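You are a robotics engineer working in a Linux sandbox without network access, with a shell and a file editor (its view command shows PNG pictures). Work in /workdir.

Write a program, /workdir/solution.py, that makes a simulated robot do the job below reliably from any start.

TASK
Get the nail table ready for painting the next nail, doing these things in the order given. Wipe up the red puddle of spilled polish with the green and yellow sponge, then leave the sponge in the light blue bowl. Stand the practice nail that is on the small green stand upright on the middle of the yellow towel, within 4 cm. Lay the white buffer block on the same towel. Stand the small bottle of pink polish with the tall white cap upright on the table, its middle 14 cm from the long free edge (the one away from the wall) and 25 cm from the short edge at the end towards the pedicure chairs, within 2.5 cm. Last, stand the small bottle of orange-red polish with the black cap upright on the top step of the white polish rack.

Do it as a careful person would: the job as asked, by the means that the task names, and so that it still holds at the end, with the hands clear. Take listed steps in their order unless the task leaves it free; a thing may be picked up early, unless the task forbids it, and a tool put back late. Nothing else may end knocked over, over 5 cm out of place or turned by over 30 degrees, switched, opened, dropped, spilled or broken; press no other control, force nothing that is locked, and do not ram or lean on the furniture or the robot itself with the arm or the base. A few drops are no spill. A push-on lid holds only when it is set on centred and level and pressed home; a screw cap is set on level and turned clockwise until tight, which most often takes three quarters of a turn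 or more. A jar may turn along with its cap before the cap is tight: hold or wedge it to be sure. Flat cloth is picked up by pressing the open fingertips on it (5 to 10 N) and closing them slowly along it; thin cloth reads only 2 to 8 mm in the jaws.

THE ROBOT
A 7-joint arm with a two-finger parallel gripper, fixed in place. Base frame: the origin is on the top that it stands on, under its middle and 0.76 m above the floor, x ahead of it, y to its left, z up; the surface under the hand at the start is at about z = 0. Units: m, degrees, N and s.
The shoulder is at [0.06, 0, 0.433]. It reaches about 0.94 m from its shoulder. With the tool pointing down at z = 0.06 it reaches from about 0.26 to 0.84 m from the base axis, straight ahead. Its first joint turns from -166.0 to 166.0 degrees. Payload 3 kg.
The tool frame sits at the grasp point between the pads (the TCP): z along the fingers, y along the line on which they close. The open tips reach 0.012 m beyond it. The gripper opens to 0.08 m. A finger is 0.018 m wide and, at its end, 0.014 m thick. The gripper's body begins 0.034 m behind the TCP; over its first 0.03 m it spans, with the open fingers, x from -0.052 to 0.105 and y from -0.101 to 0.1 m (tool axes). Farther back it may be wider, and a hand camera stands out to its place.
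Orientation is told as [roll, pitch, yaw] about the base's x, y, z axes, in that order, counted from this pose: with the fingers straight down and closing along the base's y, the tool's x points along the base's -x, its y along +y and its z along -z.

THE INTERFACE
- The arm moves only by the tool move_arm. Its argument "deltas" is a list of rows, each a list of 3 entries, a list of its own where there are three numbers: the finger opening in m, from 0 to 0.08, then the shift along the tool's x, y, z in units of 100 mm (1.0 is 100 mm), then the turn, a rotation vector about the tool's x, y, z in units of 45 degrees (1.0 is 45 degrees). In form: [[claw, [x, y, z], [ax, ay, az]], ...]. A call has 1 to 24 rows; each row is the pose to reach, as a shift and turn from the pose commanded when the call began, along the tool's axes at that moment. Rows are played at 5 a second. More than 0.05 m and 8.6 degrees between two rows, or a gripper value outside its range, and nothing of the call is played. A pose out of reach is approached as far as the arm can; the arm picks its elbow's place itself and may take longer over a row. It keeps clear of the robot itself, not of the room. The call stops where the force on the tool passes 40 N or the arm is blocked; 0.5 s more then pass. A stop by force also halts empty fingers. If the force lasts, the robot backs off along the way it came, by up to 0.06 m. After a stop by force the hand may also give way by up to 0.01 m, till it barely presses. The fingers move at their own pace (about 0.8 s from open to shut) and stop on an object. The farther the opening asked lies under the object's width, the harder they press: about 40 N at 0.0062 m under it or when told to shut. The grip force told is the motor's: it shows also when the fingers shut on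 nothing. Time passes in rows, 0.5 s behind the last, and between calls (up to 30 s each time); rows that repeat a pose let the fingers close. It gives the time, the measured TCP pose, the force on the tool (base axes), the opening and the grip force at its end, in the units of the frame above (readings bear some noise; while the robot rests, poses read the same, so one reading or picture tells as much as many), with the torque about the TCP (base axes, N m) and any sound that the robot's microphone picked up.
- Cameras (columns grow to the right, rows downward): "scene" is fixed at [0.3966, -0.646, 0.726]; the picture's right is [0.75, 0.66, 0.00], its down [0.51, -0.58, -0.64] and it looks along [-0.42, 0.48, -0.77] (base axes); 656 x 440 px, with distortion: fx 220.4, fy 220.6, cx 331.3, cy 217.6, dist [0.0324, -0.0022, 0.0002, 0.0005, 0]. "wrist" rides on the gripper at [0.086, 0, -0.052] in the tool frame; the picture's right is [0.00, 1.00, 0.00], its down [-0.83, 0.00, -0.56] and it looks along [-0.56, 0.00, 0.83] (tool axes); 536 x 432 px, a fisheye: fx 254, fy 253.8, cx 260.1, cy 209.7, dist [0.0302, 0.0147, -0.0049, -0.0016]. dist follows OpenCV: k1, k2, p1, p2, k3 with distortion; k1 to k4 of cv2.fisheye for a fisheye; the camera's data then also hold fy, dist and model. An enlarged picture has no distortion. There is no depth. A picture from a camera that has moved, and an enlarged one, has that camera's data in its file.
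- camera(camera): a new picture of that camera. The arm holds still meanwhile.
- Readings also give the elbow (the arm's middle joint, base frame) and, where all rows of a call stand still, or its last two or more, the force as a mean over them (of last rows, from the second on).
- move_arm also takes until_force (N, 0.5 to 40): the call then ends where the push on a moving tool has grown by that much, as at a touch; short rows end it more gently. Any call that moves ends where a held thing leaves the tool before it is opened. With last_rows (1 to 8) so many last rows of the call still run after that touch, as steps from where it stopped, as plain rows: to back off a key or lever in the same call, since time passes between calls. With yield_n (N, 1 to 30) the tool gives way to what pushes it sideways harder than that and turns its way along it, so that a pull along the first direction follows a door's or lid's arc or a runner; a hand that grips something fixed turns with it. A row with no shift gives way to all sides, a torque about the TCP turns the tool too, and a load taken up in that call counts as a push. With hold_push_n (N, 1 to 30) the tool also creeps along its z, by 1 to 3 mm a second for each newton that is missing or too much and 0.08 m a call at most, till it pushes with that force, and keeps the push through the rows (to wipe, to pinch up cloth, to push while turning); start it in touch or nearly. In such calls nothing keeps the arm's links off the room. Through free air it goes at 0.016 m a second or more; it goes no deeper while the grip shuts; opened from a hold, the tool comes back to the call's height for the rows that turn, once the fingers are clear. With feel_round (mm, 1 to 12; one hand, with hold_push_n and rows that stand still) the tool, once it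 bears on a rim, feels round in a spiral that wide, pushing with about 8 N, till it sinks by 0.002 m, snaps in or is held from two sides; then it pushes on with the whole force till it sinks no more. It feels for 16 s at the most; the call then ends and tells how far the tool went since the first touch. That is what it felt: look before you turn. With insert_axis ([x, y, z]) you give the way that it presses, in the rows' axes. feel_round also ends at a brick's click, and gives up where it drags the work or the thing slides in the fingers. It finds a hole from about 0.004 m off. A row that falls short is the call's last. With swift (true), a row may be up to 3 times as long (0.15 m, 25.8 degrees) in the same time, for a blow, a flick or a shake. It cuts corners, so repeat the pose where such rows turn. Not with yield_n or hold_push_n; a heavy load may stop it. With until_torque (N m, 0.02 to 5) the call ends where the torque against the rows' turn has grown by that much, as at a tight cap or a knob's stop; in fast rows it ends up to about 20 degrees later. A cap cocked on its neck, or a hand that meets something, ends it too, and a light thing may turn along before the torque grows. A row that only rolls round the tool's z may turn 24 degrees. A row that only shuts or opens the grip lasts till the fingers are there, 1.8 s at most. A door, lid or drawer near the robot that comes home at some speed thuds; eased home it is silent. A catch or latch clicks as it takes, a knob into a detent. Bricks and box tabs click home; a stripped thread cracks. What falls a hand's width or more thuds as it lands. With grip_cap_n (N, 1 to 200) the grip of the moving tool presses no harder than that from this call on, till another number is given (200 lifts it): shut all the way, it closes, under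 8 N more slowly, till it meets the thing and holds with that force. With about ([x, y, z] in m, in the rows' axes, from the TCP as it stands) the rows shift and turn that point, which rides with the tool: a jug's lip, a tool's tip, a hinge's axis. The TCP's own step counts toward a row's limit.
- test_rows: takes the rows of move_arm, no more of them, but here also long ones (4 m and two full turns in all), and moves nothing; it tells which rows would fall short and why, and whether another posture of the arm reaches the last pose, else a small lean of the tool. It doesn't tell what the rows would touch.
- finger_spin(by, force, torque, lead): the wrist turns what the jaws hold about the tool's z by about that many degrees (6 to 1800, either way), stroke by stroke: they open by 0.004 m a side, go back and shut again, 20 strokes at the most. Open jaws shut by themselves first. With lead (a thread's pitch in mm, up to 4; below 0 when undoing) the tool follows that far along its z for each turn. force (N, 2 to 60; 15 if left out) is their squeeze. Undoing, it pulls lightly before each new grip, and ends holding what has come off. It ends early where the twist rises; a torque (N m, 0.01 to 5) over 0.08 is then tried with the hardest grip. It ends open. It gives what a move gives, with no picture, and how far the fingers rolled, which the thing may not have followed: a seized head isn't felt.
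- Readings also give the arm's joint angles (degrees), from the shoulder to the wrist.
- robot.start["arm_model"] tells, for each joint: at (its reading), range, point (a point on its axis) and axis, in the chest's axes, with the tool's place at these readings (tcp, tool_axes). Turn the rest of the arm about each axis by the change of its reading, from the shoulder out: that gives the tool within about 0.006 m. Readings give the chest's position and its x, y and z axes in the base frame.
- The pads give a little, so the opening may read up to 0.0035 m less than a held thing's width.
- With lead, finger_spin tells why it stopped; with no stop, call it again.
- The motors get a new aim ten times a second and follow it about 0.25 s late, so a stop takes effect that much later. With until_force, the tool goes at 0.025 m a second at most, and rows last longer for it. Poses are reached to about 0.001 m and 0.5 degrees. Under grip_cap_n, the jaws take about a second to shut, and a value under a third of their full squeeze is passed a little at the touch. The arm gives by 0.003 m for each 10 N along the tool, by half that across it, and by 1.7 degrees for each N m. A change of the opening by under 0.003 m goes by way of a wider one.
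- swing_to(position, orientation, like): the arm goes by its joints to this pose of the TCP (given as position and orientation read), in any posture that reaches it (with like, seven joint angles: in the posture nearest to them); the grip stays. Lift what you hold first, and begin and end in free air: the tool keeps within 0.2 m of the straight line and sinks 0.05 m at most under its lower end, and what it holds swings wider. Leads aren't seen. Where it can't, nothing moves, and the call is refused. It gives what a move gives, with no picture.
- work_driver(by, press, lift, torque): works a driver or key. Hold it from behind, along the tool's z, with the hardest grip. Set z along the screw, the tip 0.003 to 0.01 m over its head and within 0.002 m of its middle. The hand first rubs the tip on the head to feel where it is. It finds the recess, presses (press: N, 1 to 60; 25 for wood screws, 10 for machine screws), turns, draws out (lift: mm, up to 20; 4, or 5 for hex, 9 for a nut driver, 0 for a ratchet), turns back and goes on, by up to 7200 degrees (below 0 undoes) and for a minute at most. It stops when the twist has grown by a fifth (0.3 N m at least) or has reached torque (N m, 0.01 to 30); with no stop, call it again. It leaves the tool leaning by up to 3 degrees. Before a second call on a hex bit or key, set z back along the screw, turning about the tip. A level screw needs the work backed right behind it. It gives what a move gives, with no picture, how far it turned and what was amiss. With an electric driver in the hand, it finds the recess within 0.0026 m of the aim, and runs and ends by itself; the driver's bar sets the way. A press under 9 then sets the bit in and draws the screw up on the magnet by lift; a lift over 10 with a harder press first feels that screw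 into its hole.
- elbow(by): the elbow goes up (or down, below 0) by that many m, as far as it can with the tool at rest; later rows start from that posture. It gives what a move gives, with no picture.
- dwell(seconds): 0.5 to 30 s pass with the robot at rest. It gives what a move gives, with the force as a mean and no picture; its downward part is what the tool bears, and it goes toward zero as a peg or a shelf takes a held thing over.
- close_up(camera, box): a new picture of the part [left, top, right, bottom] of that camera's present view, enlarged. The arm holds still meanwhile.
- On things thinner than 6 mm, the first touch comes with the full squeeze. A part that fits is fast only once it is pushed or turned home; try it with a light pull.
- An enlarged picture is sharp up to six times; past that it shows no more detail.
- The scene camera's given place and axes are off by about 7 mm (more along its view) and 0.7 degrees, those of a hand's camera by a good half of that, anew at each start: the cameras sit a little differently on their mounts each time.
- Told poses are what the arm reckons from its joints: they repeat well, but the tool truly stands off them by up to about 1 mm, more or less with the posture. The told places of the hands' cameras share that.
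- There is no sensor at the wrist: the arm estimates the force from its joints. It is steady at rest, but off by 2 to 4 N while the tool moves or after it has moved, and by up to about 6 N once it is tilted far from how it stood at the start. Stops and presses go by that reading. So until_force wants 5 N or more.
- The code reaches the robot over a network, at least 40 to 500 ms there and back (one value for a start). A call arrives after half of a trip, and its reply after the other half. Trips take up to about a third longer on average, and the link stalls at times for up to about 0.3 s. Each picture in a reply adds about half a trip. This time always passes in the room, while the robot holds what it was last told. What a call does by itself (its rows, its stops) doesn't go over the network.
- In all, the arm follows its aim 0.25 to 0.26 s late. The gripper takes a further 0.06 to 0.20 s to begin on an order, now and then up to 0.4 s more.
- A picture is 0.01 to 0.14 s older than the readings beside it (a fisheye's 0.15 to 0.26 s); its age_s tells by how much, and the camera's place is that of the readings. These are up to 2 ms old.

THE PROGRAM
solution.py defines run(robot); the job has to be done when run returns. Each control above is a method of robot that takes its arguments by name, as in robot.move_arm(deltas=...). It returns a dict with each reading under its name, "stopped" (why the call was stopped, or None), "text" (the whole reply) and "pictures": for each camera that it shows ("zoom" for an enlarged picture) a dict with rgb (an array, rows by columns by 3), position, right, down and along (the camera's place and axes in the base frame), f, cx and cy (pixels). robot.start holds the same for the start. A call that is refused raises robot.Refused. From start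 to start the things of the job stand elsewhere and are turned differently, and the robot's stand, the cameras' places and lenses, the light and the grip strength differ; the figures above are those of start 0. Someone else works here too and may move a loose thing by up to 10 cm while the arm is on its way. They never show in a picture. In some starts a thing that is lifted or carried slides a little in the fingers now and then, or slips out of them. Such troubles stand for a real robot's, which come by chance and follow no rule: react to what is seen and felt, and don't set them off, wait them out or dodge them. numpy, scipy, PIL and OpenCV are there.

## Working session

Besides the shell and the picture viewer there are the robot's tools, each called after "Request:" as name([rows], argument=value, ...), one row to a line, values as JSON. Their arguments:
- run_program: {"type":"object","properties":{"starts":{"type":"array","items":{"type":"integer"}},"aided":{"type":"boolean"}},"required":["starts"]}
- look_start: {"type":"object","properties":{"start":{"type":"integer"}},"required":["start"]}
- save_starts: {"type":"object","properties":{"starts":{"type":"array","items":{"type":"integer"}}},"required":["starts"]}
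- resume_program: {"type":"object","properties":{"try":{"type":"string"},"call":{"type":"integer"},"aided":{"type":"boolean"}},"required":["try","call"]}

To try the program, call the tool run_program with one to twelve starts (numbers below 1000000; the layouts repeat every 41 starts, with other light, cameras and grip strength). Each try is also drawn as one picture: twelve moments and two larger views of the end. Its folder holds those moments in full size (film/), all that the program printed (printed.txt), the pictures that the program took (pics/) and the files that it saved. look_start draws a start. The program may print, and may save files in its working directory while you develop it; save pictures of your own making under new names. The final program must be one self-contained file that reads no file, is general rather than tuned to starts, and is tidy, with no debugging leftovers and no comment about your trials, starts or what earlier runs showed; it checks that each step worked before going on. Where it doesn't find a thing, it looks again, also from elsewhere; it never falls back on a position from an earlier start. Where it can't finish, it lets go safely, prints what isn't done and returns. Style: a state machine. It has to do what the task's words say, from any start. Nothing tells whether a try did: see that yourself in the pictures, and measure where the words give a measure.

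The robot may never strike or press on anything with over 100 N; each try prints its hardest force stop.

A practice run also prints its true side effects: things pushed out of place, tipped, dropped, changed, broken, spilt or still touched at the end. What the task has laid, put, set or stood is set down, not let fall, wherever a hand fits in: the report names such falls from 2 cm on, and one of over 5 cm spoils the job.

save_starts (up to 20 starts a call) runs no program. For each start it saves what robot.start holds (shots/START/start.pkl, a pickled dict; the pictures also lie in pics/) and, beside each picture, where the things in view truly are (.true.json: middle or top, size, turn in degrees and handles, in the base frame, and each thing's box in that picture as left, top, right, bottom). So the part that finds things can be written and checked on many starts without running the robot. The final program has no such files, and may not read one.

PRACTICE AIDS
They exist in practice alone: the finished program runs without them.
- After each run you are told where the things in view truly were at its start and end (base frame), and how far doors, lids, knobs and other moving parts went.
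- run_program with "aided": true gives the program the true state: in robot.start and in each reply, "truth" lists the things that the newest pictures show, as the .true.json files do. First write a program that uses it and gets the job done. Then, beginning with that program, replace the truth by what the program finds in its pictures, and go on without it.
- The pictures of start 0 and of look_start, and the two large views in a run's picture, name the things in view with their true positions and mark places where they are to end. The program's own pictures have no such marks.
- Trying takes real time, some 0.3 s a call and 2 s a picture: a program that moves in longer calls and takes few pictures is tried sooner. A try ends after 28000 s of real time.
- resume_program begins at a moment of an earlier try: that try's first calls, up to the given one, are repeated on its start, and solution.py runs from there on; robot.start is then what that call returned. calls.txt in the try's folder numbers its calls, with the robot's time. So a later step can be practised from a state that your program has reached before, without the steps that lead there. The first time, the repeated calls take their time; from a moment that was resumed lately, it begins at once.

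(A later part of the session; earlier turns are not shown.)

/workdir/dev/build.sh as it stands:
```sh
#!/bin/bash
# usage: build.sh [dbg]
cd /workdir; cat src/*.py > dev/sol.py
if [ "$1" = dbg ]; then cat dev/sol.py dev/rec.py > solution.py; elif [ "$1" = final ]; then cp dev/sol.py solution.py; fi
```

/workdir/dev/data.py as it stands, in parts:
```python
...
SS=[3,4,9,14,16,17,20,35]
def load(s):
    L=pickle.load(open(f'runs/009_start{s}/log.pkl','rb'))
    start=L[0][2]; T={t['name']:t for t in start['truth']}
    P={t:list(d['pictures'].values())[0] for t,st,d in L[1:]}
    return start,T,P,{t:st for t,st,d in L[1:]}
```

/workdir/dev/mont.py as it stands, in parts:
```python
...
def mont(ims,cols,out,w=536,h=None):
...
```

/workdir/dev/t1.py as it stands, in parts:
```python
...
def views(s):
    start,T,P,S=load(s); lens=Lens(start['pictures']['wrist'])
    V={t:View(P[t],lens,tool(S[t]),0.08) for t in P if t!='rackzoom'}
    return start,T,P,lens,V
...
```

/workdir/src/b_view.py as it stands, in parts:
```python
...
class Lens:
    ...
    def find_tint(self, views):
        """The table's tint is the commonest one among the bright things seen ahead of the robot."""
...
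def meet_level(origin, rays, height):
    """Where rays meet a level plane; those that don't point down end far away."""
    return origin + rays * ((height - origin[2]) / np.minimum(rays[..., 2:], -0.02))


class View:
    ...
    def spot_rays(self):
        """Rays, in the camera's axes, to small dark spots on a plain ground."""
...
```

```bash
cd /workdir; cat src/a_head.py src/b_view.py src/c_table.py
```

```text
"""Gets the nail table ready for painting the next nail.

The hand camera surveys the table, is calibrated on the paint spots of its top, and gives a height map of what
stands there. Things are found by fitting coloured models to the pictures. Grips, set-down poses and paths are
planned against the height map. A state machine (class Job) takes the steps in order and checks each of them.

Units are metres, newtons and radians unless a name or a comment says degrees.
"""
import itertools
import time
from dataclasses import dataclass

import cv2
import numpy as np
from scipy import ndimage
from scipy.optimize import least_squares, minimize
from scipy.spatial import cKDTree
from scipy.spatial.transform import Rotation

UP = np.array([0.0, 0.0, 1.0])
TOOL_DOWN = np.diag([-1.0, 1.0, -1.0])
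OPEN = 0.08


class Trouble(Exception):
    """A step did not go as planned."""


# ---------------------------------------------------------------------------------------------------- geometry

def turn(axes, *angles):
    """The rotation by these angles about the named fixed axes."""
    return Rotation.from_euler(axes, angles if len(angles) > 1 else angles[0]).as_matrix()


def tool_axes(yaw, tilt):
    """The tool's axes, fingers down and closing level. A positive tilt raises the side with the camera."""
    return turn('yz', tilt, yaw) @ TOOL_DOWN


def unit(vector):
    return vector / np.linalg.norm(vector, axis=-1, keepdims=True)


def wrap(angle):
    return (angle + np.pi) % (2 * np.pi) - np.pi


@dataclass
class Pose:
    """A place and axes in the base frame, or in whatever frame the pose is relative to."""
    p: np.ndarray
    R: np.ndarray

    def __matmul__(self, other):
        return Pose(self.p + self.R @ other.p, self.R @ other.R)

    def inverse(self):
        return Pose(-self.R.T @ self.p, self.R.T)

    def apply(self, points):
        return np.asarray(points) @ self.R.T + self.p

    def local(self, points):
        return (np.asarray(points) - self.p) @ self.R

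    def shifted(self, shift):
        return Pose(self.p + shift, self.R)

    def angle_to(self, other):
        return Rotation.from_matrix(self.R.T @ other.R).magnitude()

    @property
    def yaw(self):
        return np.arctan2(self.R[1, 0], self.R[0, 0])


def level_pose(x, y, z=0.0, yaw=0.0):
    return Pose(np.array([x, y, z], float), turn('z', yaw))


def box_corners(low, high):
    return np.array(list(itertools.product(*zip(low, high))), float)


def box_surface(low, high, spacing):
    ticks = [np.linspace(a, b, int(np.ceil((b - a) / spacing)) + 1) for a, b in zip(low, high)]
    points = np.stack(np.meshgrid(*ticks), -1).reshape(-1, 3)
    return points[(np.isclose(points, low) | np.isclose(points, high)).any(1)]


def box_distance(points, low, high):
    beyond = np.maximum(np.subtract(low, points), np.subtract(points, high))
    return np.linalg.norm(np.maximum(beyond, 0), axis=-1) + np.minimum(beyond.max(-1), 0)


def rings(*sections):
    """Points on a body of revolution with these (radius, height) sections."""
    angles = np.linspace(0, 2 * np.pi, 20, endpoint=False)
    return np.vstack([np.c_[r * np.cos(angles), r * np.sin(angles), np.full(20, z)] for r, z in sections])


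def slab(length, width, bottom, top, corner=0.001):
    """Points on an upright box with rounded corners."""
    points = rings((corner, bottom), (corner, top))
    points[:, :2] += np.sign(points[:, :2] + 1e-9) * [length / 2 - corner, width / 2 - corner]
    return points


# ------------------------------------------------------------------------------------- shapes of robot and things

HAND_BOXES = (((-0.019, -0.101, -0.050), (0.019, 0.101, -0.034)),       # body, in the tool frame
              ((-0.026, -0.103, -0.080), (0.026, 0.103, -0.050)),
              ((-0.032, -0.103, -0.125), (0.032, 0.103, -0.080)),
              ((-0.053, -0.018, -0.085), (-0.026, 0.018, -0.046)),      # box on its back
              ((-0.036, -0.090, -0.155), (0.036, 0.0, -0.125)))         # handle on the wrist
CAMERA_BOXES = (((0.074, -0.015, -0.085), (0.108, 0.015, -0.046)),
                ((0.030, -0.008, -0.095), (0.076, 0.008, -0.070)))
PLATE = ((-0.2, -0.125, 0.075), (0.14, 0.215, 0.1))                     # the robot's stand, in the base frame
COLUMNS = (((0.05, 0.0), 0.085), ((-0.03, 0.0), 0.1), ((-0.15, 0.165), 0.04))   # on the plate: middle, radius
FOOT_RADIUS = 0.11                                                      # under the plate


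def finger_boxes(gap):
    right = (((-0.009, gap / 2, -0.008), (0.009, gap / 2 + 0.014, 0.012)),
             ((-0.010, gap / 2 + 0.004, -0.018), (0.010, gap / 2 + 0.020, -0.008)),
             ((-0.011, gap / 2 + 0.004, -0.034), (0.011, gap / 2 + 0.027, -0.018)))
    return right + tuple(((a[0], -b[1], a[2]), (b[0], -a[1], b[2])) for a, b in right)


@dataclass(frozen=True, eq=False)
class Thing:
    """A thing's shape in its own frame (z up from its foot): convex parts, each with the colour class it shows."""
    name: str
    parts: tuple
    is_round: bool = False

    @property
    def points(self):
        return np.vstack([points for _, points in self.parts])


def polish_bottle(name, polish, cap):
    return Thing(name, ((None, rings((0.016, 0.0), (0.016, 0.034))),
                        (polish, rings((0.0145, 0.003), (0.0145, 0.026))),
                        (cap, rings((0.0105, 0.040), (0.0105, 0.050), (0.0085, 0.076)))), True)


SPONGE = Thing('sponge', (('yellow', slab(0.092, 0.063, 0.0, 0.024, 0.008)),
                          ('green', slab(0.092, 0.063, 0.024, 0.031, 0.008))))
BOWL = Thing('bowl', (('blue', rings((0.035, 0.0), (0.057, 0.022), (0.069, 0.056))),), True)
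NAIL = Thing('practice nail', (('green', rings((0.019, 0.0), (0.019, 0.006))),
                               ('red or green', rings((0.004, 0.006), (0.007, 0.024)))), True)
BUFFER = Thing('buffer block', (('white', slab(0.09, 0.025, 0.0, 0.025)),))
PINK = polish_bottle('pink polish', 'pink', 'white')
CORAL = polish_bottle('orange-red polish', 'orange', 'black')
RACK = Thing('polish rack', (('white', box_corners((-0.095, -0.16, 0.0), (0.036, 0.16, 0.011))),
                             ('white', box_corners((-0.095, -0.16, 0.0), (-0.091, 0.16, 0.025))),
                             ('white', box_corners((-0.030, -0.16, 0.0), (0.032, 0.16, 0.061))),
                             ('white', box_corners((0.032, -0.16, 0.0), (0.036, 0.16, 0.09)))))
TOP_STEP = 0.061
BOTTLE_HEIGHT = 0.076
TOWEL_TOP = 0.005


# ---------------------------------------------------------------------------------------------------- pictures

def within(value, low, high):
    return (value > low) & (value < high)


# Colour classes by redness a, yellowness b and brightness v: logarithms, counted from the bare table top.
COLOURS = {
    'table': lambda a, b, v: within(a, -0.035, 0.045) & within(b, -0.045, 0.075) & (v > -1.0),
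    'white': lambda a, b, v: within(a, -0.068, 0.02) & within(b, -0.165, -0.058) & (v > -0.85),
    'wall': lambda a, b, v: within(a, -0.135, -0.072) & within(b, -0.25, -0.14) & (v > -0.9),
    'floor': lambda a, b, v: within(a, 0.11, 0.25) & within(b, 0.1, 0.32) & (v > -1.0),
    'yellow': lambda a, b, v: within(a, -0.02, 0.2) & (b > 0.17) & (b > 2 * a) & (v > -1.2),
    'green': lambda a, b, v: (a < -0.2) & within(b, -0.17, 0.25) & (v < -0.25),
    'blue': lambda a, b, v: within(a, -0.3, -0.115) & within(b, -0.32, -0.12) & (v > -0.8),
    'pink': lambda a, b, v: (a > 0.24) & within(b, -0.2, 0.03),
    'orange': lambda a, b, v: within(a, 0.28, 0.8) & (b > 0.38 * a) & (v > -1.3),
    'red': lambda a, b, v: (a > 0.5) & within(b, 0.1 * a, 0.55 * a),
    'red or green': lambda a, b, v: (a > 0.3) | (a < -0.2),
    'reddish': lambda a, b, v: a > 0.14,
    'black': lambda a, b, v: (abs(a) < 0.2) & (v < -0.85),
}


def log_colours(rgb):
    r, g, b = np.log(cv2.GaussianBlur(rgb.astype(np.float32), (0, 0), 0.8) + 4).transpose(2, 0, 1)
    return r - g, (r + g) / 2 - b, (r + g + b) / 3


class Lens:
    """The hand camera: its fisheye, how it sits off its told place, and the table's tint as it shows it."""
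    RIM = 1.08

    def __init__(self, picture):
        self.f = np.array([picture['f'], picture.get('fy', picture['f'])])
        self.centre = np.array([picture['cx'], picture['cy']])
        self.dist = np.r_[picture['dist'][::-1], 1.0]
        self.shape = picture['rgb'].shape[:2]
        self.rays = self.to_rays(np.dstack(np.meshgrid(np.arange(self.shape[1]), np.arange(self.shape[0]))))
        self.error = np.zeros(6)
        self.tint = None

    def to_rays(self, pixels):
        flat = (pixels - self.centre) / self.f
        radius = np.linalg.norm(flat, axis=-1, keepdims=True) + 1e-9
        angle = radius
        for _ in range(6):
            angle = radius / np.polyval(self.dist, angle ** 2)
        return np.concatenate([flat / radius * np.sin(angle), np.cos(angle)], -1)

    def to_pixels(self, points):
        radius = np.hypot(points[..., 0], points[..., 1]) + 1e-9
        angle = np.minimum(np.arctan2(radius, points[..., 2]), 1.4)
        return points[..., :2] * (angle * np.polyval(self.dist, angle ** 2) / radius)[..., None] * self.f + self.centre

    def correction(self, error=None):
        error = self.error if error is None else error
        return Pose(error[:3], Rotation.from_rotvec(error[3:]).as_matrix())

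    def calibrate(self, views):
        """Finds the mounting error that makes the views agree on where the table's paint spots are."""
        spots = [view.spot_rays() for view in views]

        def on_table(error):
            cameras = [view.told @ self.correction(error) for view in views]
            return [meet_level(camera.p, rays @ camera.R.T, 0.0)[:, :2] for camera, rays in zip(cameras, spots)]

        def misfit(error, matches):
            places = on_table(error)
            gaps = [(places[i][a] - places[j][b]).ravel() for i, j, a, b in matches]
            return np.concatenate(gaps + [error * [0.15, 0.15, 0.1, 0.08, 0.08, 0.08]])

        for tolerance in (0.016, 0.008, 0.004, 0.003):
            places, matches = on_table(self.error), []
            for i, j in itertools.combinations(range(len(views)), 2):
                if len(places[i]) and len(places[j]):
                    gap, nearest = cKDTree(places[j]).query(places[i])
                    matches.append((i, j, gap < tolerance, nearest[gap < tolerance]))
            self.error = least_squares(misfit, self.error, args=(matches,), loss='cauchy', f_scale=tolerance / 4).x

    def find_tint(self, views):
        """The table's tint is the commonest one among the bright things seen ahead of the robot."""
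        tints = []
        for view in views:
            ground = view.ground()
            near = view.valid & (np.hypot(ground[..., 0], ground[..., 1]) < 0.55) & (ground[..., 0] > 0)
            near &= view.v > np.median(view.v[near]) - 0.3
            tints.append(np.c_[view.a[near], view.b[near]])
        tints = np.vstack(tints)
        counts, a, b = np.histogram2d(*tints.T, np.arange(-0.5, 0.7, 0.01))
        i, j = np.unravel_index(ndimage.gaussian_filter(counts, 1.5).argmax(), counts.shape)
        self.tint = np.median(tints[(abs(tints - [a[i], b[j]]) < 0.04).all(1)], axis=0)


def meet_level(origin, rays, height):
    """Where rays meet a level plane; those that don't point down end far away."""
    return origin + rays * ((height - origin[2]) / np.minimum(rays[..., 2:], -0.02))


class View:
    """One picture of the hand camera."""

    def __init__(self, picture, lens, tool, gap):
        self.lens, self.tool = lens, tool
        axes = np.array([picture['right'], picture['down'], picture['along']]).T
        self.told = Pose(np.array(picture['position'], float), Rotation.from_matrix(axes).as_matrix())
        self.green = np.ascontiguousarray(picture['rgb'][..., 1])
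        self.a, self.b, self.v = log_colours(picture['rgb'])
        self.valid = (lens.rays[..., 2] > np.cos(Lens.RIM)) & ~self.own_hand(gap)
        self.exposure = None
        self.masks = {}

    @property
    def camera(self):
        return self.told @ self.lens.correction()

    def own_hand(self, gap):
        """The pixels that show the robot's own hand."""
        camera = self.tool.inverse() @ self.camera
        rays = self.lens.rays[::2, ::2] @ camera.R.T + 1e-9
        hidden = np.zeros(rays.shape[:2], bool)
        for low, high in finger_boxes(gap) + HAND_BOXES[:3]:
            near, far = (np.subtract(low, 0.003) - camera.p) / rays, (np.add(high, 0.003) - camera.p) / rays
            hidden |= np.minimum(near, far).max(-1).clip(0) < np.maximum(near, far).min(-1)
        return cv2.resize(hidden.astype(np.uint8), self.lens.shape[::-1], interpolation=cv2.INTER_NEAREST) > 0

    def project(self, points):
        return self.lens.to_pixels(self.camera.local(points))

    def ground(self, height=0.0):
        """For each pixel, where it meets the level plane at this height."""
        camera = self.camera
        return meet_level(camera.p, self.lens.rays @ camera.R.T, height)

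    def sample(self, image, points):
        """The image's values where these points show; zero outside the picture."""
        pixels = np.rint(self.project(points)).astype(np.int32) + 1
        padded = np.pad(image, 1)
        return padded[pixels[..., 1].clip(0, padded.shape[0] - 1), pixels[..., 0].clip(0, padded.shape[1] - 1)]

    def mask(self, colour):
        if colour not in self.masks:
            a, b = self.a - self.lens.tint[0], self.b - self.lens.tint[1]
            if self.exposure is None:
                plain = self.valid & (abs(a - 0.03) < 0.08) & within(b, -0.14, 0.4)
                self.exposure = np.percentile(self.v[plain if plain.any() else self.valid], 60)
            self.masks[colour] = COLOURS[colour](a, b, self.v - self.exposure) & self.valid
        return self.masks[colour]

    def blobs(self, colour, least=12):
        """The connected patches of a colour, each as its pixels' rows and columns."""
        mask = cv2.morphologyEx(self.mask(colour).astype(np.uint8), cv2.MORPH_OPEN, np.ones((2, 2), np.uint8))
        labels, _ = ndimage.label(mask)
        return [patch for patch in ndimage.value_indices(labels, ignore_value=0).values() if len(patch[0]) >= least]

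    def spot_rays(self):
        """Rays, in the camera's axes, to small dark spots on a plain ground."""
        sharp = cv2.GaussianBlur(self.green.astype(np.float32), (0, 0), 0.8)
        depth = np.log(cv2.medianBlur(self.green, 13) + 5.0) - np.log(sharp + 5)
        _, _, stats, _ = cv2.connectedComponentsWithStats((depth > 0.09).astype(np.uint8))
        valid, spots = np.pad(self.valid, 4), []
        for x, y, width, height, area in stats[1:]:
            if area < 3 or max(width, height) > 14 or not valid[y:y + height + 8, x:x + width + 8].all():
                continue
            patch = depth[y - 4:y + height + 4, x - 4:x + width + 4]
            if abs(np.r_[patch[0], patch[-1], patch[:, 0], patch[:, -1]]).max() < 0.07:
                row, column = ndimage.center_of_mass(np.maximum(patch - 0.3 * patch.max(), 0))
                spots.append((x - 4 + column, y - 4 + row))
        return self.lens.to_rays(np.reshape(spots, (-1, 2)))


# ---------------------------------------------------------------------------------------------- finding things

class Outline:
    """Compares a thing's drawn parts with the colours of one view, in a window round a first guess."""

    def __init__(self, view, thing, guess, slack=0.02):
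        self.thing, self.lens, self.camera = thing, view.lens, view.camera
        points = guess.apply(thing.points)
        pixels = view.project(points)
        margin = 4 + slack * self.lens.f[0] / np.linalg.norm(points.mean(0) - self.camera.p)
        size = np.array(self.lens.shape[::-1])
        self.origin = (pixels.min(0) - margin).clip(0, size - 2).astype(int)
        end = (pixels.max(0) + margin).clip(self.origin + 2, size).astype(int)
        window = np.s_[self.origin[1]:end[1], self.origin[0]:end[0]]
        self.in_sight = view.sample(view.valid, points).mean()
        self.valid = view.valid[window]
        self.seen = {colour: view.mask(colour)[window] for colour, _ in thing.parts if colour}
        self.gain = {colour: cv2.GaussianBlur((2.0 * seen - 1) * self.valid, (0, 0), 1.0)
                     for colour, seen in self.seen.items()}
        self.area = sum(cover.sum() for cover in self.draw(guess).values()) + 1.0

    def draw(self, pose):
        """How much of each pixel each colour covers; later parts hide earlier ones."""
        in_camera = self.camera.inverse() @ pose
        covers = {colour: np.zeros(self.valid.shape, np.uint8) for colour in self.seen}
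        for colour, points in self.thing.parts:
            if colour:
                pixels = self.lens.to_pixels(in_camera.apply(points)) - self.origin
                hull = cv2.convexHull(np.rint(pixels * 16).astype(np.int32))
                for other, cover in covers.items():
                    cv2.fillConvexPoly(cover, hull, 255 * (other == colour), cv2.LINE_AA, 4)
        return {colour: cover / 255 for colour, cover in covers.items()}

    def fitness(self, pose):
        return sum((cover * self.gain[colour]).sum() for colour, cover in self.draw(pose).items()) / self.area

    def likeness(self, pose):
        """The overlap, from 0 to 1, of the drawn parts with their colours, marked down for colour round them."""
        both = either = 0
        for colour, cover in self.draw(pose).items():
            drawn = (cover > 0.5) & self.valid
            reach = 3 + 2 * int(0.15 * np.sqrt(drawn.sum()))
            near = cv2.dilate(drawn.astype(np.uint8), np.ones((reach, reach), np.uint8)) > 0
            both += (drawn & self.seen[colour]).sum()
            either += (drawn | (near & self.seen[colour])).sum()
        return both / (either + 1)


def best_pose(outlines, pose_of, steps):
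    """The pose, of those that pose_of makes from some numbers near zero, that fits the outlines best."""
    def misfit(x):
        pose = pose_of(x * steps)
        return -sum(outline.fitness(pose) for outline in outlines)

    x = np.zeros(len(steps))
    for size in (1.0, 0.4):
        simplex = x + size * np.vstack([np.zeros(len(steps)), np.eye(len(steps))])
        x = minimize(misfit, x, method='Nelder-Mead',
                     options={'initial_simplex': simplex, 'xatol': 0.04, 'fatol': 1.0, 'maxfev': 40 * len(steps)}).x
    return pose_of(x * steps)


def refine(thing, guess, views):
    """Slides and turns a guess on its level till it fits the views. Gives the pose and its likeness."""
    outlines = [o for o in (Outline(view, thing, guess) for view in views) if o.in_sight > 0.6]
    if not outlines:
        return guess, 0.0
    outlines = sorted(outlines, key=lambda o: -o.likeness(guess))[:3]
    if thing.is_round and guess.R[2, 2] > 0.99:
        pose = best_pose(outlines, lambda x: guess.shifted(np.r_[x, 0]), np.array([0.004, 0.004]))
    else:
        pose = best_pose(outlines, lambda x: Pose(guess.p + np.r_[x[:2], 0], turn('z', x[2]) @ guess.R),
                         np.array([0.004, 0.004, 0.12]))
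    return pose, np.mean([outline.likeness(pose) for outline in outlines])


def agreement(thing, pose, views):
    """The likeness in the better half of the views that have the pose in sight."""
    outlines = [o for o in (Outline(view, thing, pose, 0.01) for view in views) if o.in_sight > 0.6]
    scores = sorted((outline.likeness(pose) for outline in outlines), reverse=True)
    return np.mean(scores[:len(scores) // 2 + 1]) if scores else 0.0


def guesses(thing, view, floor):
    """First guesses at a standing thing's pose: one for each patch of its main colour that is about its size."""
    colour, points = [part for part in thing.parts if part[0]][-1 if thing is SPONGE else 0]
    middle = points.mean(0)
    size = np.ptp(points, axis=0)
    ground = view.ground(floor + middle[2])[..., :2]
    for patch in view.blobs(colour):
        (x, y), sides, angle = cv2.minAreaRect(ground[patch].astype(np.float32))
        if 0.6 * size[0] < max(sides) < 1.3 * size[0] + 1.5 * size[2] and min(sides) > 0.35 * size[1]:
            yield level_pose(x, y, floor, np.radians(angle + 90 * (sides[1] > sides[0])))


def find(thing, views, allowed, floor=0.0):
    """The thing's best pose among the allowed places, and how well the views agree with it."""
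    candidates = []
    for view in views:
        for guess in guesses(thing, view, floor):
            if allowed(guess.p) and all(np.linalg.norm(guess.p - other.p) > 0.004 for other in candidates):
                candidates.append(guess)
    candidates.sort(key=lambda guess: -agreement(thing, guess, views))
    poses = [refine(thing, guess, views)[0] for guess in candidates[:2]]
    return max(((pose, agreement(thing, pose, views)) for pose in poses), key=lambda x: x[1], default=(None, 0.0))


# --------------------------------------------------------------------------------------------------- the table

def share_seen(views, colours, points):
    """For each point, the share of the views with it in sight that show one of these colours there."""
    hits = sum(view.sample(np.any([view.mask(c) for c in colours], 0), points).astype(float) for view in views)
    return hits / np.maximum(sum(view.sample(view.valid, points).astype(float) for view in views), 1)


def largest_patch(mask):
    labels, count = ndimage.label(mask)
    if not count:
        raise Trouble('nothing of the kind is in sight')
    return labels == 1 + np.bincount(labels.ravel())[1:].argmax()


def straight_edge(along, across):
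    """Offset and slope of the line that most of these edge points lie on."""
    lines = [np.polyfit(along[[i, j]], across[[i, j]], 1)
             for i, j in itertools.combinations(range(0, len(along), 4), 2) if along[j] - along[i] > 0.1]
    if not lines:
        raise Trouble("the table's edge is not in sight")
    on_line = max((abs(np.polyval(line, along) - across) < 0.004 for line in lines), key=np.sum)
    return np.polyfit(along[on_line], across[on_line], 1)[::-1]


def find_table(views):
    """The table's frame, depth and length.

    The frame's origin is the corner of the long free edge and the end by the pedicure chairs, which is the left
    end as one faces the wall. Its x points to the wall and its y to the left, so the table lies at y < 0.
    """
    ticks = np.arange(-1.3, 1.3, 0.01)
    grid = np.dstack(np.meshgrid(ticks, ticks, [0.0], indexing='ij'))
    top = largest_patch(ndimage.binary_opening(share_seen(views, ('table', 'yellow'), grid) > 0.6, iterations=2))
    (x, y), sides, angle = cv2.minAreaRect(grid[top][:, :2].astype(np.float32))
    depth, length = sorted(sides)
    yaw = np.radians(angle + 90 * (sides[0] > sides[1]))
    beyond = np.c_[np.full(50, depth / 2 + 0.06), np.linspace(-0.4, 0.4, 50) * length, np.zeros(50)]
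    middle = max((level_pose(x, y, 0, yaw + half) for half in (0, np.pi)),
                 key=lambda pose: share_seen(views, ('wall',), pose.apply(beyond)).mean())
    frame = middle @ level_pose(-depth / 2, length / 2)

    def edge(along, place):
        """Scans outward for the step from table to no table; place(along, outward) gives table coordinates."""
        outward = np.arange(-0.2, 0.08, 0.002)
        points = np.dstack(np.broadcast_arrays(*place(along[:, None], outward), 0.0))
        share = share_seen(views, ('table', 'yellow'), frame.apply(points))
        step = ndimage.correlate1d(share, np.r_[np.ones(10), -np.ones(10)] / 10, mode='nearest')
        clear = step.max(1) > 0.5
        return straight_edge(along[clear], outward[step.argmax(1)][clear] - 0.001)

    for _ in range(2):
        offset, slope = edge(np.arange(-length, 0, 0.01), lambda along, out: (-out, along))
        frame = frame @ level_pose(-offset, 0, 0, np.arctan(slope))
    offset, slope = edge(np.arange(0.02, depth - 0.1, 0.005), lambda along, out: (along, out))
    frame = frame @ level_pose(0, offset + slope * depth / 3)
    offset, slope = edge(np.arange(-length, 0, 0.01), lambda along, out: (depth + out, along))
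    return frame, depth + offset - slope * length / 2, length
```

```bash
cd /workdir; cat dev/base.py dev/data.py dev/t1.py dev/mont.py; cat solution.py | tail -80
```

```text
import numpy as np, cv2, pickle, time
from scipy.spatial.transform import Rotation as Rot
DOWN = np.diag([-1.0, 1.0, -1.0])
def R_of(o): return Rot.from_euler('xyz', o, degrees=True).as_matrix() @ DOWN
def o_of(R): return Rot.from_matrix(R @ DOWN.T).as_euler('xyz', degrees=True)
def ori(yaw, pitch=0, roll=0): return R_of([roll, pitch, yaw])
class Arm:
    def __init__(s, robot):
        s.r = robot; s.take(robot.start); s.claw = 0.08; s.log=[]
    def take(s, d):
        s.d = d
        if 'position' in d:
            s.p = np.array(d['position']); s.R = R_of(d['orientation'])
        return d
    def line(s, p, R=None, claw=None, step=0.04, astep=8, **kw):
        R = s.R if R is None else R
        if claw is not None: s.claw = claw
        p = np.array(p, float)
        for it in range(6):
            dp = s.R.T @ (p - s.p); rv = Rot.from_matrix(s.R.T @ R).as_rotvec(degrees=True)
            n = max(1, int(np.ceil(np.linalg.norm(dp) / step)), int(np.ceil(np.linalg.norm(rv) / astep)))
            rows = [[s.claw, list(dp * k / n * 10), list(rv * k / n / 45)] for k in range(1, min(n, 24) + 1)]
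            d = s.take(s.r.move_arm(deltas=rows, **kw))
            if n <= 24 or d['stopped']: break
        return d
    def swing(s, p, R, like=None):
        kw = {} if like is None else {'like': list(like)}
        return s.take(s.r.swing_to(position=list(map(float, p)), orientation=list(map(float, o_of(R))), **kw))
    def shot(s, cam='wrist', box=None, tag=''):
        d = s.r.camera(camera=cam) if box is None else s.r.close_up(camera=cam, box=[int(b) for b in box])
        s.log.append((tag, {k: v for k, v in s.d.items() if k != 'pictures'}, d))
        return d
    def save(s, name='log.pkl'): pickle.dump(s.log, open(name, 'wb'))
def project(pic, X):
    X = np.atleast_2d(X) - pic['position']
    c = X @ np.array([pic['right'], pic['down'], pic['along']]).T
    k = pic.get('dist'); fy = pic.get('fy', pic['f'])
    if pic.get('model') == 'fisheye':
        r = np.hypot(c[:, 0], c[:, 1]) + 1e-12; t = np.arctan2(r, c[:, 2])
        u = c[:, :2] * (t * (1 + k[0]*t**2 + k[1]*t**4 + k[2]*t**6 + k[3]*t**8) / r)[:, None]
    else:
        u = c[:, :2] / c[:, 2:]
        if k is not None:
            r2 = (u**2).sum(1, keepdims=True); u = u * (1 + k[0]*r2 + k[1]*r2**2)
    return u * [pic['f'], fy] + [pic['cx'], pic['cy']]
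class Kin:
    def __init__(s, start):
        m = start['arm_model']; c = np.array(start['chest position'])
        s.at = np.radians(m['at']); s.lo, s.hi = np.radians(m['range']).T
        s.pt = np.array(m['point']) + c; s.ax = np.array(m['axis']); s.ax /= np.linalg.norm(s.ax, axis=1)[:, None]
        s.tcp = np.array(m['tcp']) + c; s.R0 = np.array(m['tool_axes']).T
    def fk(s, q):
        q = np.atleast_2d(q); n = len(q); R = np.tile(np.eye(3), (n, 1, 1)); t = np.zeros((n, 3)); P = []; A = []
        for i in range(7):
            P.append(R @ s.pt[i] + t); A.append(R @ s.ax[i])
            Ri = Rot.from_rotvec(np.outer(q[:, i] - s.at[i], s.ax[i])).as_matrix()
            t = t + np.einsum('nij,nj->ni', R, s.pt[i] - Ri @ s.pt[i]); R = R @ Ri
        return R @ s.tcp + t, R @ s.R0, np.stack(P, 1), np.stack(A, 1)
    def ik(s, p, R, q=None, iters=60):
        p = np.atleast_2d(p); R = np.reshape(R, (-1, 3, 3)); n = len(p)
        if q is None:
            az = np.arctan2(p[:, 1], p[:, 0] - 0.06)
            yaw = np.arctan2(-R[:, 0, 1], R[:, 1, 1])
            j7 = (az - yaw + np.radians(225)) % (2 * np.pi) - np.radians(225)
            q = np.tile(np.radians([0, 10, 0, 130, 0, 40, 0]), (n, 1)); q[:, 0] = az; q[:, 6] = j7
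        q = np.clip(np.array(q, float).reshape(n, 7), s.lo, s.hi)
        for it in range(iters):
            tp, tR, P, A = s.fk(q)
            e = np.c_[p - tp, 0.3 * Rot.from_matrix(R @ tR.transpose(0, 2, 1)).as_rotvec()]
            J = np.concatenate([np.cross(A, tp[:, None] - P), 0.3 * A], 2)
            W = np.ones((n, 7)); W[:, 2] = 0.05
            dq = W * np.einsum('nji,ni->nj', J, np.linalg.solve(np.einsum('nji,nj,njk->nik', J, W, J) + 1e-4 * np.eye(6), e[..., None])[..., 0])
            q = np.clip(q + dq * np.minimum(1, 0.3 / (abs(dq).max(1, keepdims=True) + 1e-9)), s.lo + 0.02, s.hi - 0.02)
        return q, np.linalg.norm(e, axis=1)
import pickle,glob,numpy as np
SS=[3,4,9,14,16,17,20,35]
def load(s):
    L=pickle.load(open(f'runs/009_start{s}/log.pkl','rb'))
    start=L[0][2]; T={t['name']:t for t in start['truth']}
    P={t:list(d['pictures'].values())[0] for t,st,d in L[1:]}
    return start,T,P,{t:st for t,st,d in L[1:]}
import sys; sys.path.insert(0,'dev')
from sol import *
from data import *
from mont import mont
def tool(st): return Pose(np.array(st['position']),turn('xyz',*np.radians(st['orientation']))@TOOL_DOWN)
NAMES={SPONGE:'sponge',BOWL:'soak bowl',NAIL:'practice nail on the green stand',BUFFER:'white buffer block',PINK:'pink polish',CORAL:'coral polish'}
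def views(s):
    start,T,P,S=load(s); lens=Lens(start['pictures']['wrist'])
    V={t:View(P[t],lens,tool(S[t]),0.08) for t in P if t!='rackzoom'}
    return start,T,P,lens,V
def tyaw(t):
    if 'yaw' in t: return t['yaw']
    c=np.array(t['corners'])[:,:2]; e=np.roll(c,1,0)-c; e=e[np.linalg.norm(e,axis=1).argmax()]; return np.degrees(np.arctan2(e[1],e[0]))
if __name__=='__main__':
  np.set_printoptions(precision=1,suppress=True,linewidth=200)
  for s in SS:
    t0=time.time(); start,T,P,lens,V=views(s); A=list(V.values()); t1=time.time()
    lens.find_tint(A[:3]); lens.calibrate(A[:3]); e3=lens.error.copy(); t2=time.time()
    tab=T['nail table']; true=level_pose(*tab['top'],np.radians(tab['yaw']))@level_pose(-.375,.725)
    f,d,l=find_table(A[:3]); t3=time.time(); lens.calibrate(A[:7]); f2,d2,l2=find_table(A[:7])
    print(s,'cal',e3[:3]*1000,lens.error[:3]*1000,'tab',true.local(f.p)[:2]*1000,round(np.degrees(f.yaw-true.yaw),2),round(d,3),round(l,2),'|',true.local(f2.p)[:2]*1000,round(np.degrees(f2.yaw-true.yaw),2),round(d2,3),round(l2,2),'t',np.diff([t0,t1,t2,t3]))
    o='   '; t0=time.time()
    for th,n in NAMES.items():
        pose,sc=find(th,A[:7],lambda p: 0<f2.local(p)[0]<d2 and -l2<f2.local(p)[1]<0)
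        o+=f'{n[:6]} '+(f"{(pose.p[:2]-T[n]['centre'][:2])*1000}" + ('' if th.is_round else f'{(np.degrees(pose.yaw)-tyaw(T[n])+90)%180-90:.0f}d') if pose else 'None')+f' {sc:.2f}  '
    print(o,round(time.time()-t0,1))
import sys,cv2,numpy as np
def mont(ims,cols,out,w=536,h=None):
    h=h or max(int(i.shape[0]*w/i.shape[1]) for i in ims)
    T=[]
    for i in ims:
        s=min(w/i.shape[1],h/i.shape[0]); i=cv2.resize(i,(int(i.shape[1]*s),int(i.shape[0]*s)),interpolation=cv2.INTER_AREA if s<1 else cv2.INTER_LINEAR)
        if i.ndim==2: i=cv2.cvtColor(i,cv2.COLOR_GRAY2BGR)
        t=np.zeros((h,w,3),np.uint8); t[:i.shape[0],:i.shape[1]]=i; T.append(t)
    while len(T)%cols: T.append(np.zeros((h,w,3),np.uint8))
    cv2.imwrite(out,np.vstack([np.hstack(T[i:i+cols]) for i in range(0,len(T),cols)]))
if __name__=='__main__':
    mont([cv2.imread(f) for f in sys.argv[4:]],int(sys.argv[2]),sys.argv[1],int(sys.argv[3]))
    def swing(s, p, R, like=None):
        kw = {} if like is None else {'like': list(like)}
        return s.take(s.r.swing_to(position=list(map(float, p)), orientation=list(map(float, o_of(R))), **kw))
    def shot(s, cam='wrist', box=None, tag=''):
        d = s.r.camera(camera=cam) if box is None else s.r.close_up(camera=cam, box=[int(b) for b in box])
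        s.log.append((tag, {k: v for k, v in s.d.items() if k != 'pictures'}, d))
        return d
    def save(s, name='log.pkl'): pickle.dump(s.log, open(name, 'wb'))
def project(pic, X):
    X = np.atleast_2d(X) - pic['position']
    c = X @ np.array([pic['right'], pic['down'], pic['along']]).T
    k = pic.get('dist'); fy = pic.get('fy', pic['f'])
    if pic.get('model') == 'fisheye':
        r = np.hypot(c[:, 0], c[:, 1]) + 1e-12; t = np.arctan2(r, c[:, 2])
        u = c[:, :2] * (t * (1 + k[0]*t**2 + k[1]*t**4 + k[2]*t**6 + k[3]*t**8) / r)[:, None]
    else:
        u = c[:, :2] / c[:, 2:]
        if k is not None:
            r2 = (u**2).sum(1, keepdims=True); u = u * (1 + k[0]*r2 + k[1]*r2**2)
    return u * [pic['f'], fy] + [pic['cx'], pic['cy']]
class Kin:
    def __init__(s, start):
        m = start['arm_model']; c = np.array(start['chest position'])
        s.at = np.radians(m['at']); s.lo, s.hi = np.radians(m['range']).T
        s.pt = np.array(m['point']) + c; s.ax = np.array(m['axis']); s.ax /= np.linalg.norm(s.ax, axis=1)[:, None]
        s.tcp = np.array(m['tcp']) + c; s.R0 = np.array(m['tool_axes']).T
    def fk(s, q):
        q = np.atleast_2d(q); n = len(q); R = np.tile(np.eye(3), (n, 1, 1)); t = np.zeros((n, 3)); P = []; A = []
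        for i in range(7):
            P.append(R @ s.pt[i] + t); A.append(R @ s.ax[i])
            Ri = Rot.from_rotvec(np.outer(q[:, i] - s.at[i], s.ax[i])).as_matrix()
            t = t + np.einsum('nij,nj->ni', R, s.pt[i] - Ri @ s.pt[i]); R = R @ Ri
        return R @ s.tcp + t, R @ s.R0, np.stack(P, 1), np.stack(A, 1)
    def ik(s, p, R, q=None, iters=60):
        p = np.atleast_2d(p); R = np.reshape(R, (-1, 3, 3)); n = len(p)
        if q is None:
            az = np.arctan2(p[:, 1], p[:, 0] - 0.06)
            yaw = np.arctan2(-R[:, 0, 1], R[:, 1, 1])
            j7 = (az - yaw + np.radians(225)) % (2 * np.pi) - np.radians(225)
            q = np.tile(np.radians([0, 10, 0, 130, 0, 40, 0]), (n, 1)); q[:, 0] = az; q[:, 6] = j7
        q = np.clip(np.array(q, float).reshape(n, 7), s.lo, s.hi)
        for it in range(iters):
            tp, tR, P, A = s.fk(q)
            e = np.c_[p - tp, 0.3 * Rot.from_matrix(R @ tR.transpose(0, 2, 1)).as_rotvec()]
            J = np.concatenate([np.cross(A, tp[:, None] - P), 0.3 * A], 2)
            W = np.ones((n, 7)); W[:, 2] = 0.05
            dq = W * np.einsum('nji,ni->nj', J, np.linalg.solve(np.einsum('nji,nj,njk->nik', J, W, J) + 1e-4 * np.eye(6), e[..., None])[..., 0])
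            q = np.clip(q + dq * np.minimum(1, 0.3 / (abs(dq).max(1, keepdims=True) + 1e-9)), s.lo + 0.02, s.hi - 0.02)
        return q, np.linalg.norm(e, axis=1)

def run(robot):
    a = Arm(robot); K = Kin(robot.start); f = open('log.txt', 'w'); t0 = time.time()
    T = {t['name']: t for t in robot.start['truth']}
    a.log.append(('start', {}, robot.start))
    tab = T['nail table']; ty = tab['yaw']; Rz = Rot.from_euler('z', ty, degrees=True).as_matrix()
    def W(u, v, z): return np.array(tab['top']) + Rz @ [u - 0.375, 0.725 - v, z]
    def go(tag, p, R):
        q, e = K.ik(p, R)
        try:
            d = a.swing(p, R, np.degrees(q[0])); time.sleep(0.2)
            print(tag, round(time.time() - t0), d['time_s'], np.degrees(q[0]).round(), e.round(4), d['joint angles'], d['stopped'], file=f, flush=True)
            return a.shot(tag=tag)
        except robot.Refused as ex: print(tag, ex, file=f)
    def out(p, rmin):
        d = p[:2] - [0.06, 0]; r = np.linalg.norm(d)
        return np.r_[[0.06, 0] + d * max(1, rmin / r), p[2]]
    a.line([a.p[0], a.p[1], 0.38])
    for az in (65, 5, -55):
        go('s%d' % az, [0.06 + 0.27 * np.cos(np.radians(az)), 0.27 * np.sin(np.radians(az)), 0.42], ori(az, 22))
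    go('e3', out(W(0.47, 0.98, 0.33), 0.33), ori(ty + 90, 0))
    go('e2', out(W(0.5, 0.75, 0.31), 0.33), ori(ty + 180, 0))
    go('e1', out(W(0.3, 0.42, 0.4), 0.3), ori(ty + 90, 12))
    go('e4', out(W(0.5, 0.52, 0.31), 0.33), ori(ty - 40, 0))
    d = go('e5', out(W(0.56, 0.72, 0.25), 0.33), ori(ty, 8))
    if d:
        u = project(d['pictures']['wrist'], T['top step of the polish rack']['top'])[0]
        a.shot(box=[max(0, u[0] - 150), max(0, u[1] - 150), min(535, u[0] + 150), min(431, u[1] + 90)], tag='rackzoom')
    c = np.array(T['white buffer block']['centre']); az = np.degrees(np.arctan2(c[1], c[0] - 0.06))
    go('buf', out(np.r_[c[:2], 0.24], 0.27), ori(az, 25))
    a.save()
```

```bash
cd /workdir; cat > dev/v1.py <<'E'
import sys; sys.path.insert(0,'dev')
from data import *
from mont import mont
import cv2
s=int(sys.argv[1]); start,T,P,S=load(s)
mont([cv2.cvtColor(p['rgb'],cv2.COLOR_RGB2BGR) for p in [start['pictures']['scene'],start['pictures']['wrist']]+list(P.values())],4,'dev/m.png',480,390)
print(list(P))
for n,t in T.items(): print(n,{k:v for k,v in t.items() if k not in('name','box')})
E
python3 dev/v1.py 3 | cut -c1-260
```

```text
['s65', 's5', 's-55', 'e3', 'e2', 'e1', 'e4', 'e5', 'rackzoom', 'buf']
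sponge {'centre': [0.276, -0.231, 0.016], 'corners': [[0.276, -0.177, 0.029], [0.226, -0.209, 0.003], [0.275, -0.284, 0.003], [0.325, -0.252, 0.003]], 'top_z': 0.032}
soak bowl {'centre': [0.021, -0.35, 0.028], 'size': [0.14, 0.136, 0.056], 'yaw': 112.0, 'tilt': 0, 'foot_top_z': [0.0, 0.056]}
practice nail on the green stand {'centre': [0.433, 0.023, 0.013], 'size': [0.038, 0.038, 0.026], 'yaw': 149.0, 'tilt': 0, 'foot_top_z': [0.0, 0.026]}
yellow hand towel {'centre': [0.756, 0.35, 0.003], 'corners': [[0.755, 0.546, 0.003], [0.541, 0.353, 0.003], [0.737, 0.15, 0.003], [0.951, 0.342, 0.003]], 'top_z': 0.006, 'own_corners': [[0.541, 0.353, 0.003], [0.737, 0.15, 0.003], [0.951, 0.342, 0.003], [0.75
white buffer block {'centre': [0.351, 0.203, 0.013], 'size': [0.09, 0.025, 0.025], 'yaw': -43.0, 'tilt': 0, 'foot_top_z': [0.0, 0.025]}
pink polish {'centre': [0.354, 0.071, 0.025], 'size': [0.034, 0.034, 0.049], 'yaw': -135.0, 'tilt': 0, 'foot_top_z': [0.0, 0.049]}
nail table {'top': [0.339, -0.021, 0.0], 'size': [0.72, 1.4], 'yaw': -45.0}
coral polish {'centre': [0.346, -0.021, 0.025], 'size': [0.034, 0.034, 0.049], 'yaw': -115.0, 'tilt': 0, 'foot_top_z': [0.0, 0.049]}
top step of the polish rack {'top': [0.513, -0.315, 0.061], 'size': [0.056, 0.31], 'yaw': -45.0}
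pink polish brush cap {'centre': [0.354, 0.071, 0.042], 'size': [0.022, 0.022, 0.068], 'yaw': -135.0, 'tilt': 0, 'foot_top_z': [0.009, 0.076]}
nail lamp key {'centre': [0.608, 0.099, 0.099], 'handles': [[0.608, 0.099, 0.101]], 'moves': 'slides', 'axis': [0.0, 0.0, -1.0], 'now': -0.0, 'shut_open': [0.0, 0.002]}
coral polish brush cap {'centre': [0.346, -0.021, 0.042], 'size': [0.022, 0.022, 0.068], 'yaw': -115.0, 'tilt': 0, 'foot_top_z': [0.009, 0.076]}
nail lamp {'centre': [0.636, 0.071, 0.049], 'size': [0.16, 0.21, 0.097], 'yaw': -45.0, 'tilt': 0, 'foot_top_z': [0.0, 0.097]}
practice nail on the gold stand {'centre': [0.23, -0.032, 0.013], 'size': [0.038, 0.038, 0.026], 'yaw': -45.0, 'tilt': 0, 'foot_top_z': [0.0, 0.026]}
```

View /workdir/dev/m.png

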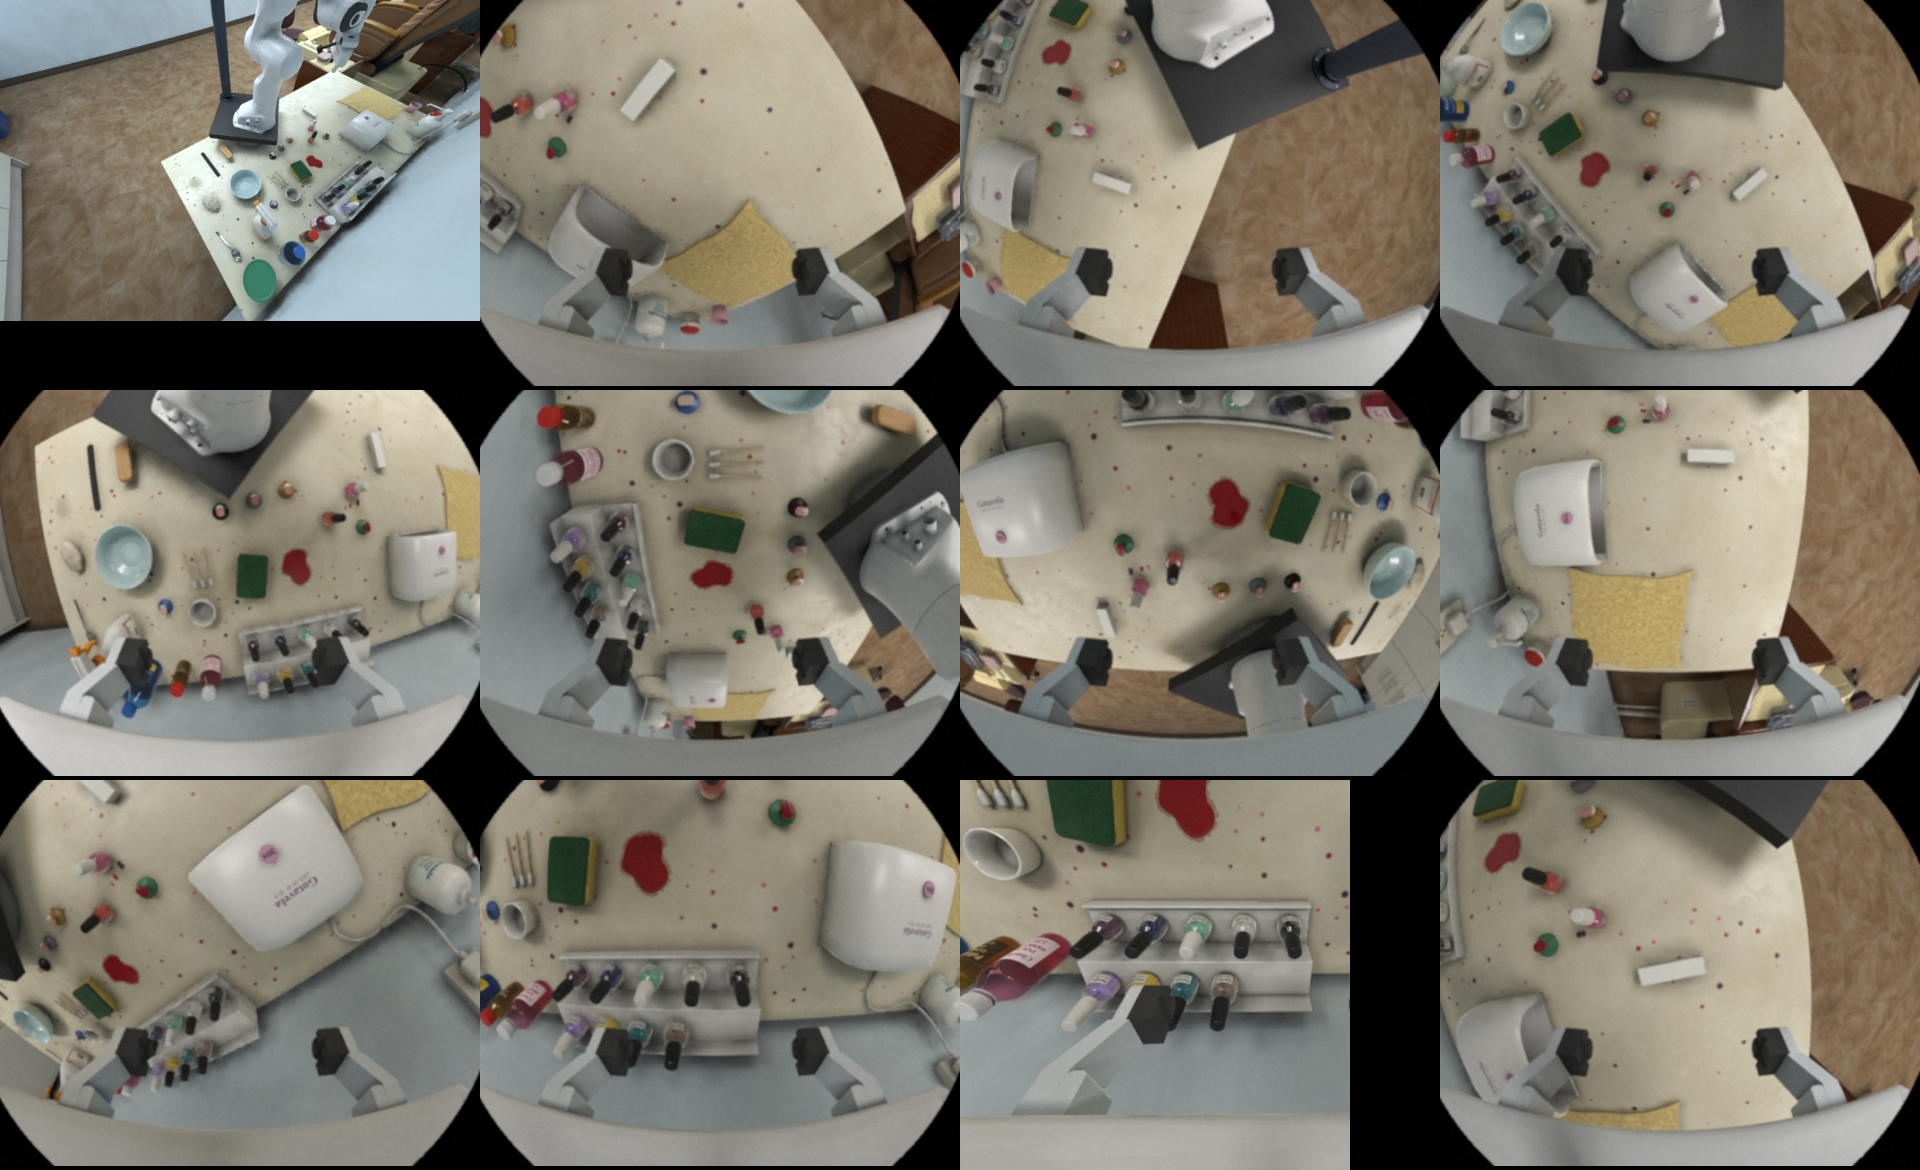

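```bash
cd /workdir; dev/build.sh; cat > dev/t2.py <<'E'
import sys; sys.path.insert(0,'dev')
from t1 import *
np.set_printoptions(precision=1,suppress=True,linewidth=200)
ims=[]
for s in SS:
    start,T,P,lens,V=views(s); A=list(V.values()); lens.find_tint(A[:3])
    sp=[v.spot_rays() for v in A]; print(s,[len(x) for x in sp])
    if s in(3,35,14):
        im=np.full((900,900,3),255,np.uint8)
        for k,(v,r) in enumerate(zip(A[:7],sp)):
            p=meet_level(v.told.p,r@v.told.R.T,0)
            col=[(255,0,0),(0,160,0),(0,0,255),(0,0,0),(200,0,200),(0,160,200),(200,160,0)][k]
            for q in p: cv2.circle(im,(int(450-q[1]*800),int(750-q[0]*800)),2,col,-1)
        ims.append(im)
mont(ims,2,'dev/m.png',900)
E
python3 dev/t2.py
```

```text
3 [38, 39, 61, 26, 40, 47, 35, 30, 33]
4 [34, 51, 45, 25, 43, 37, 25, 31, 42]
9 [32, 53, 42, 18, 36, 41, 32, 30, 38]
14 [39, 45, 52, 34, 42, 39, 32, 37, 36]
16 [32, 42, 39, 26, 34, 32, 23, 24, 15]
17 [41, 54, 45, 27, 43, 55, 39, 32, 47]
20 [44, 55, 54, 26, 42, 52, 36, 33, 46]
35 [32, 42, 47, 30, 38, 34, 34, 34, 40]
```

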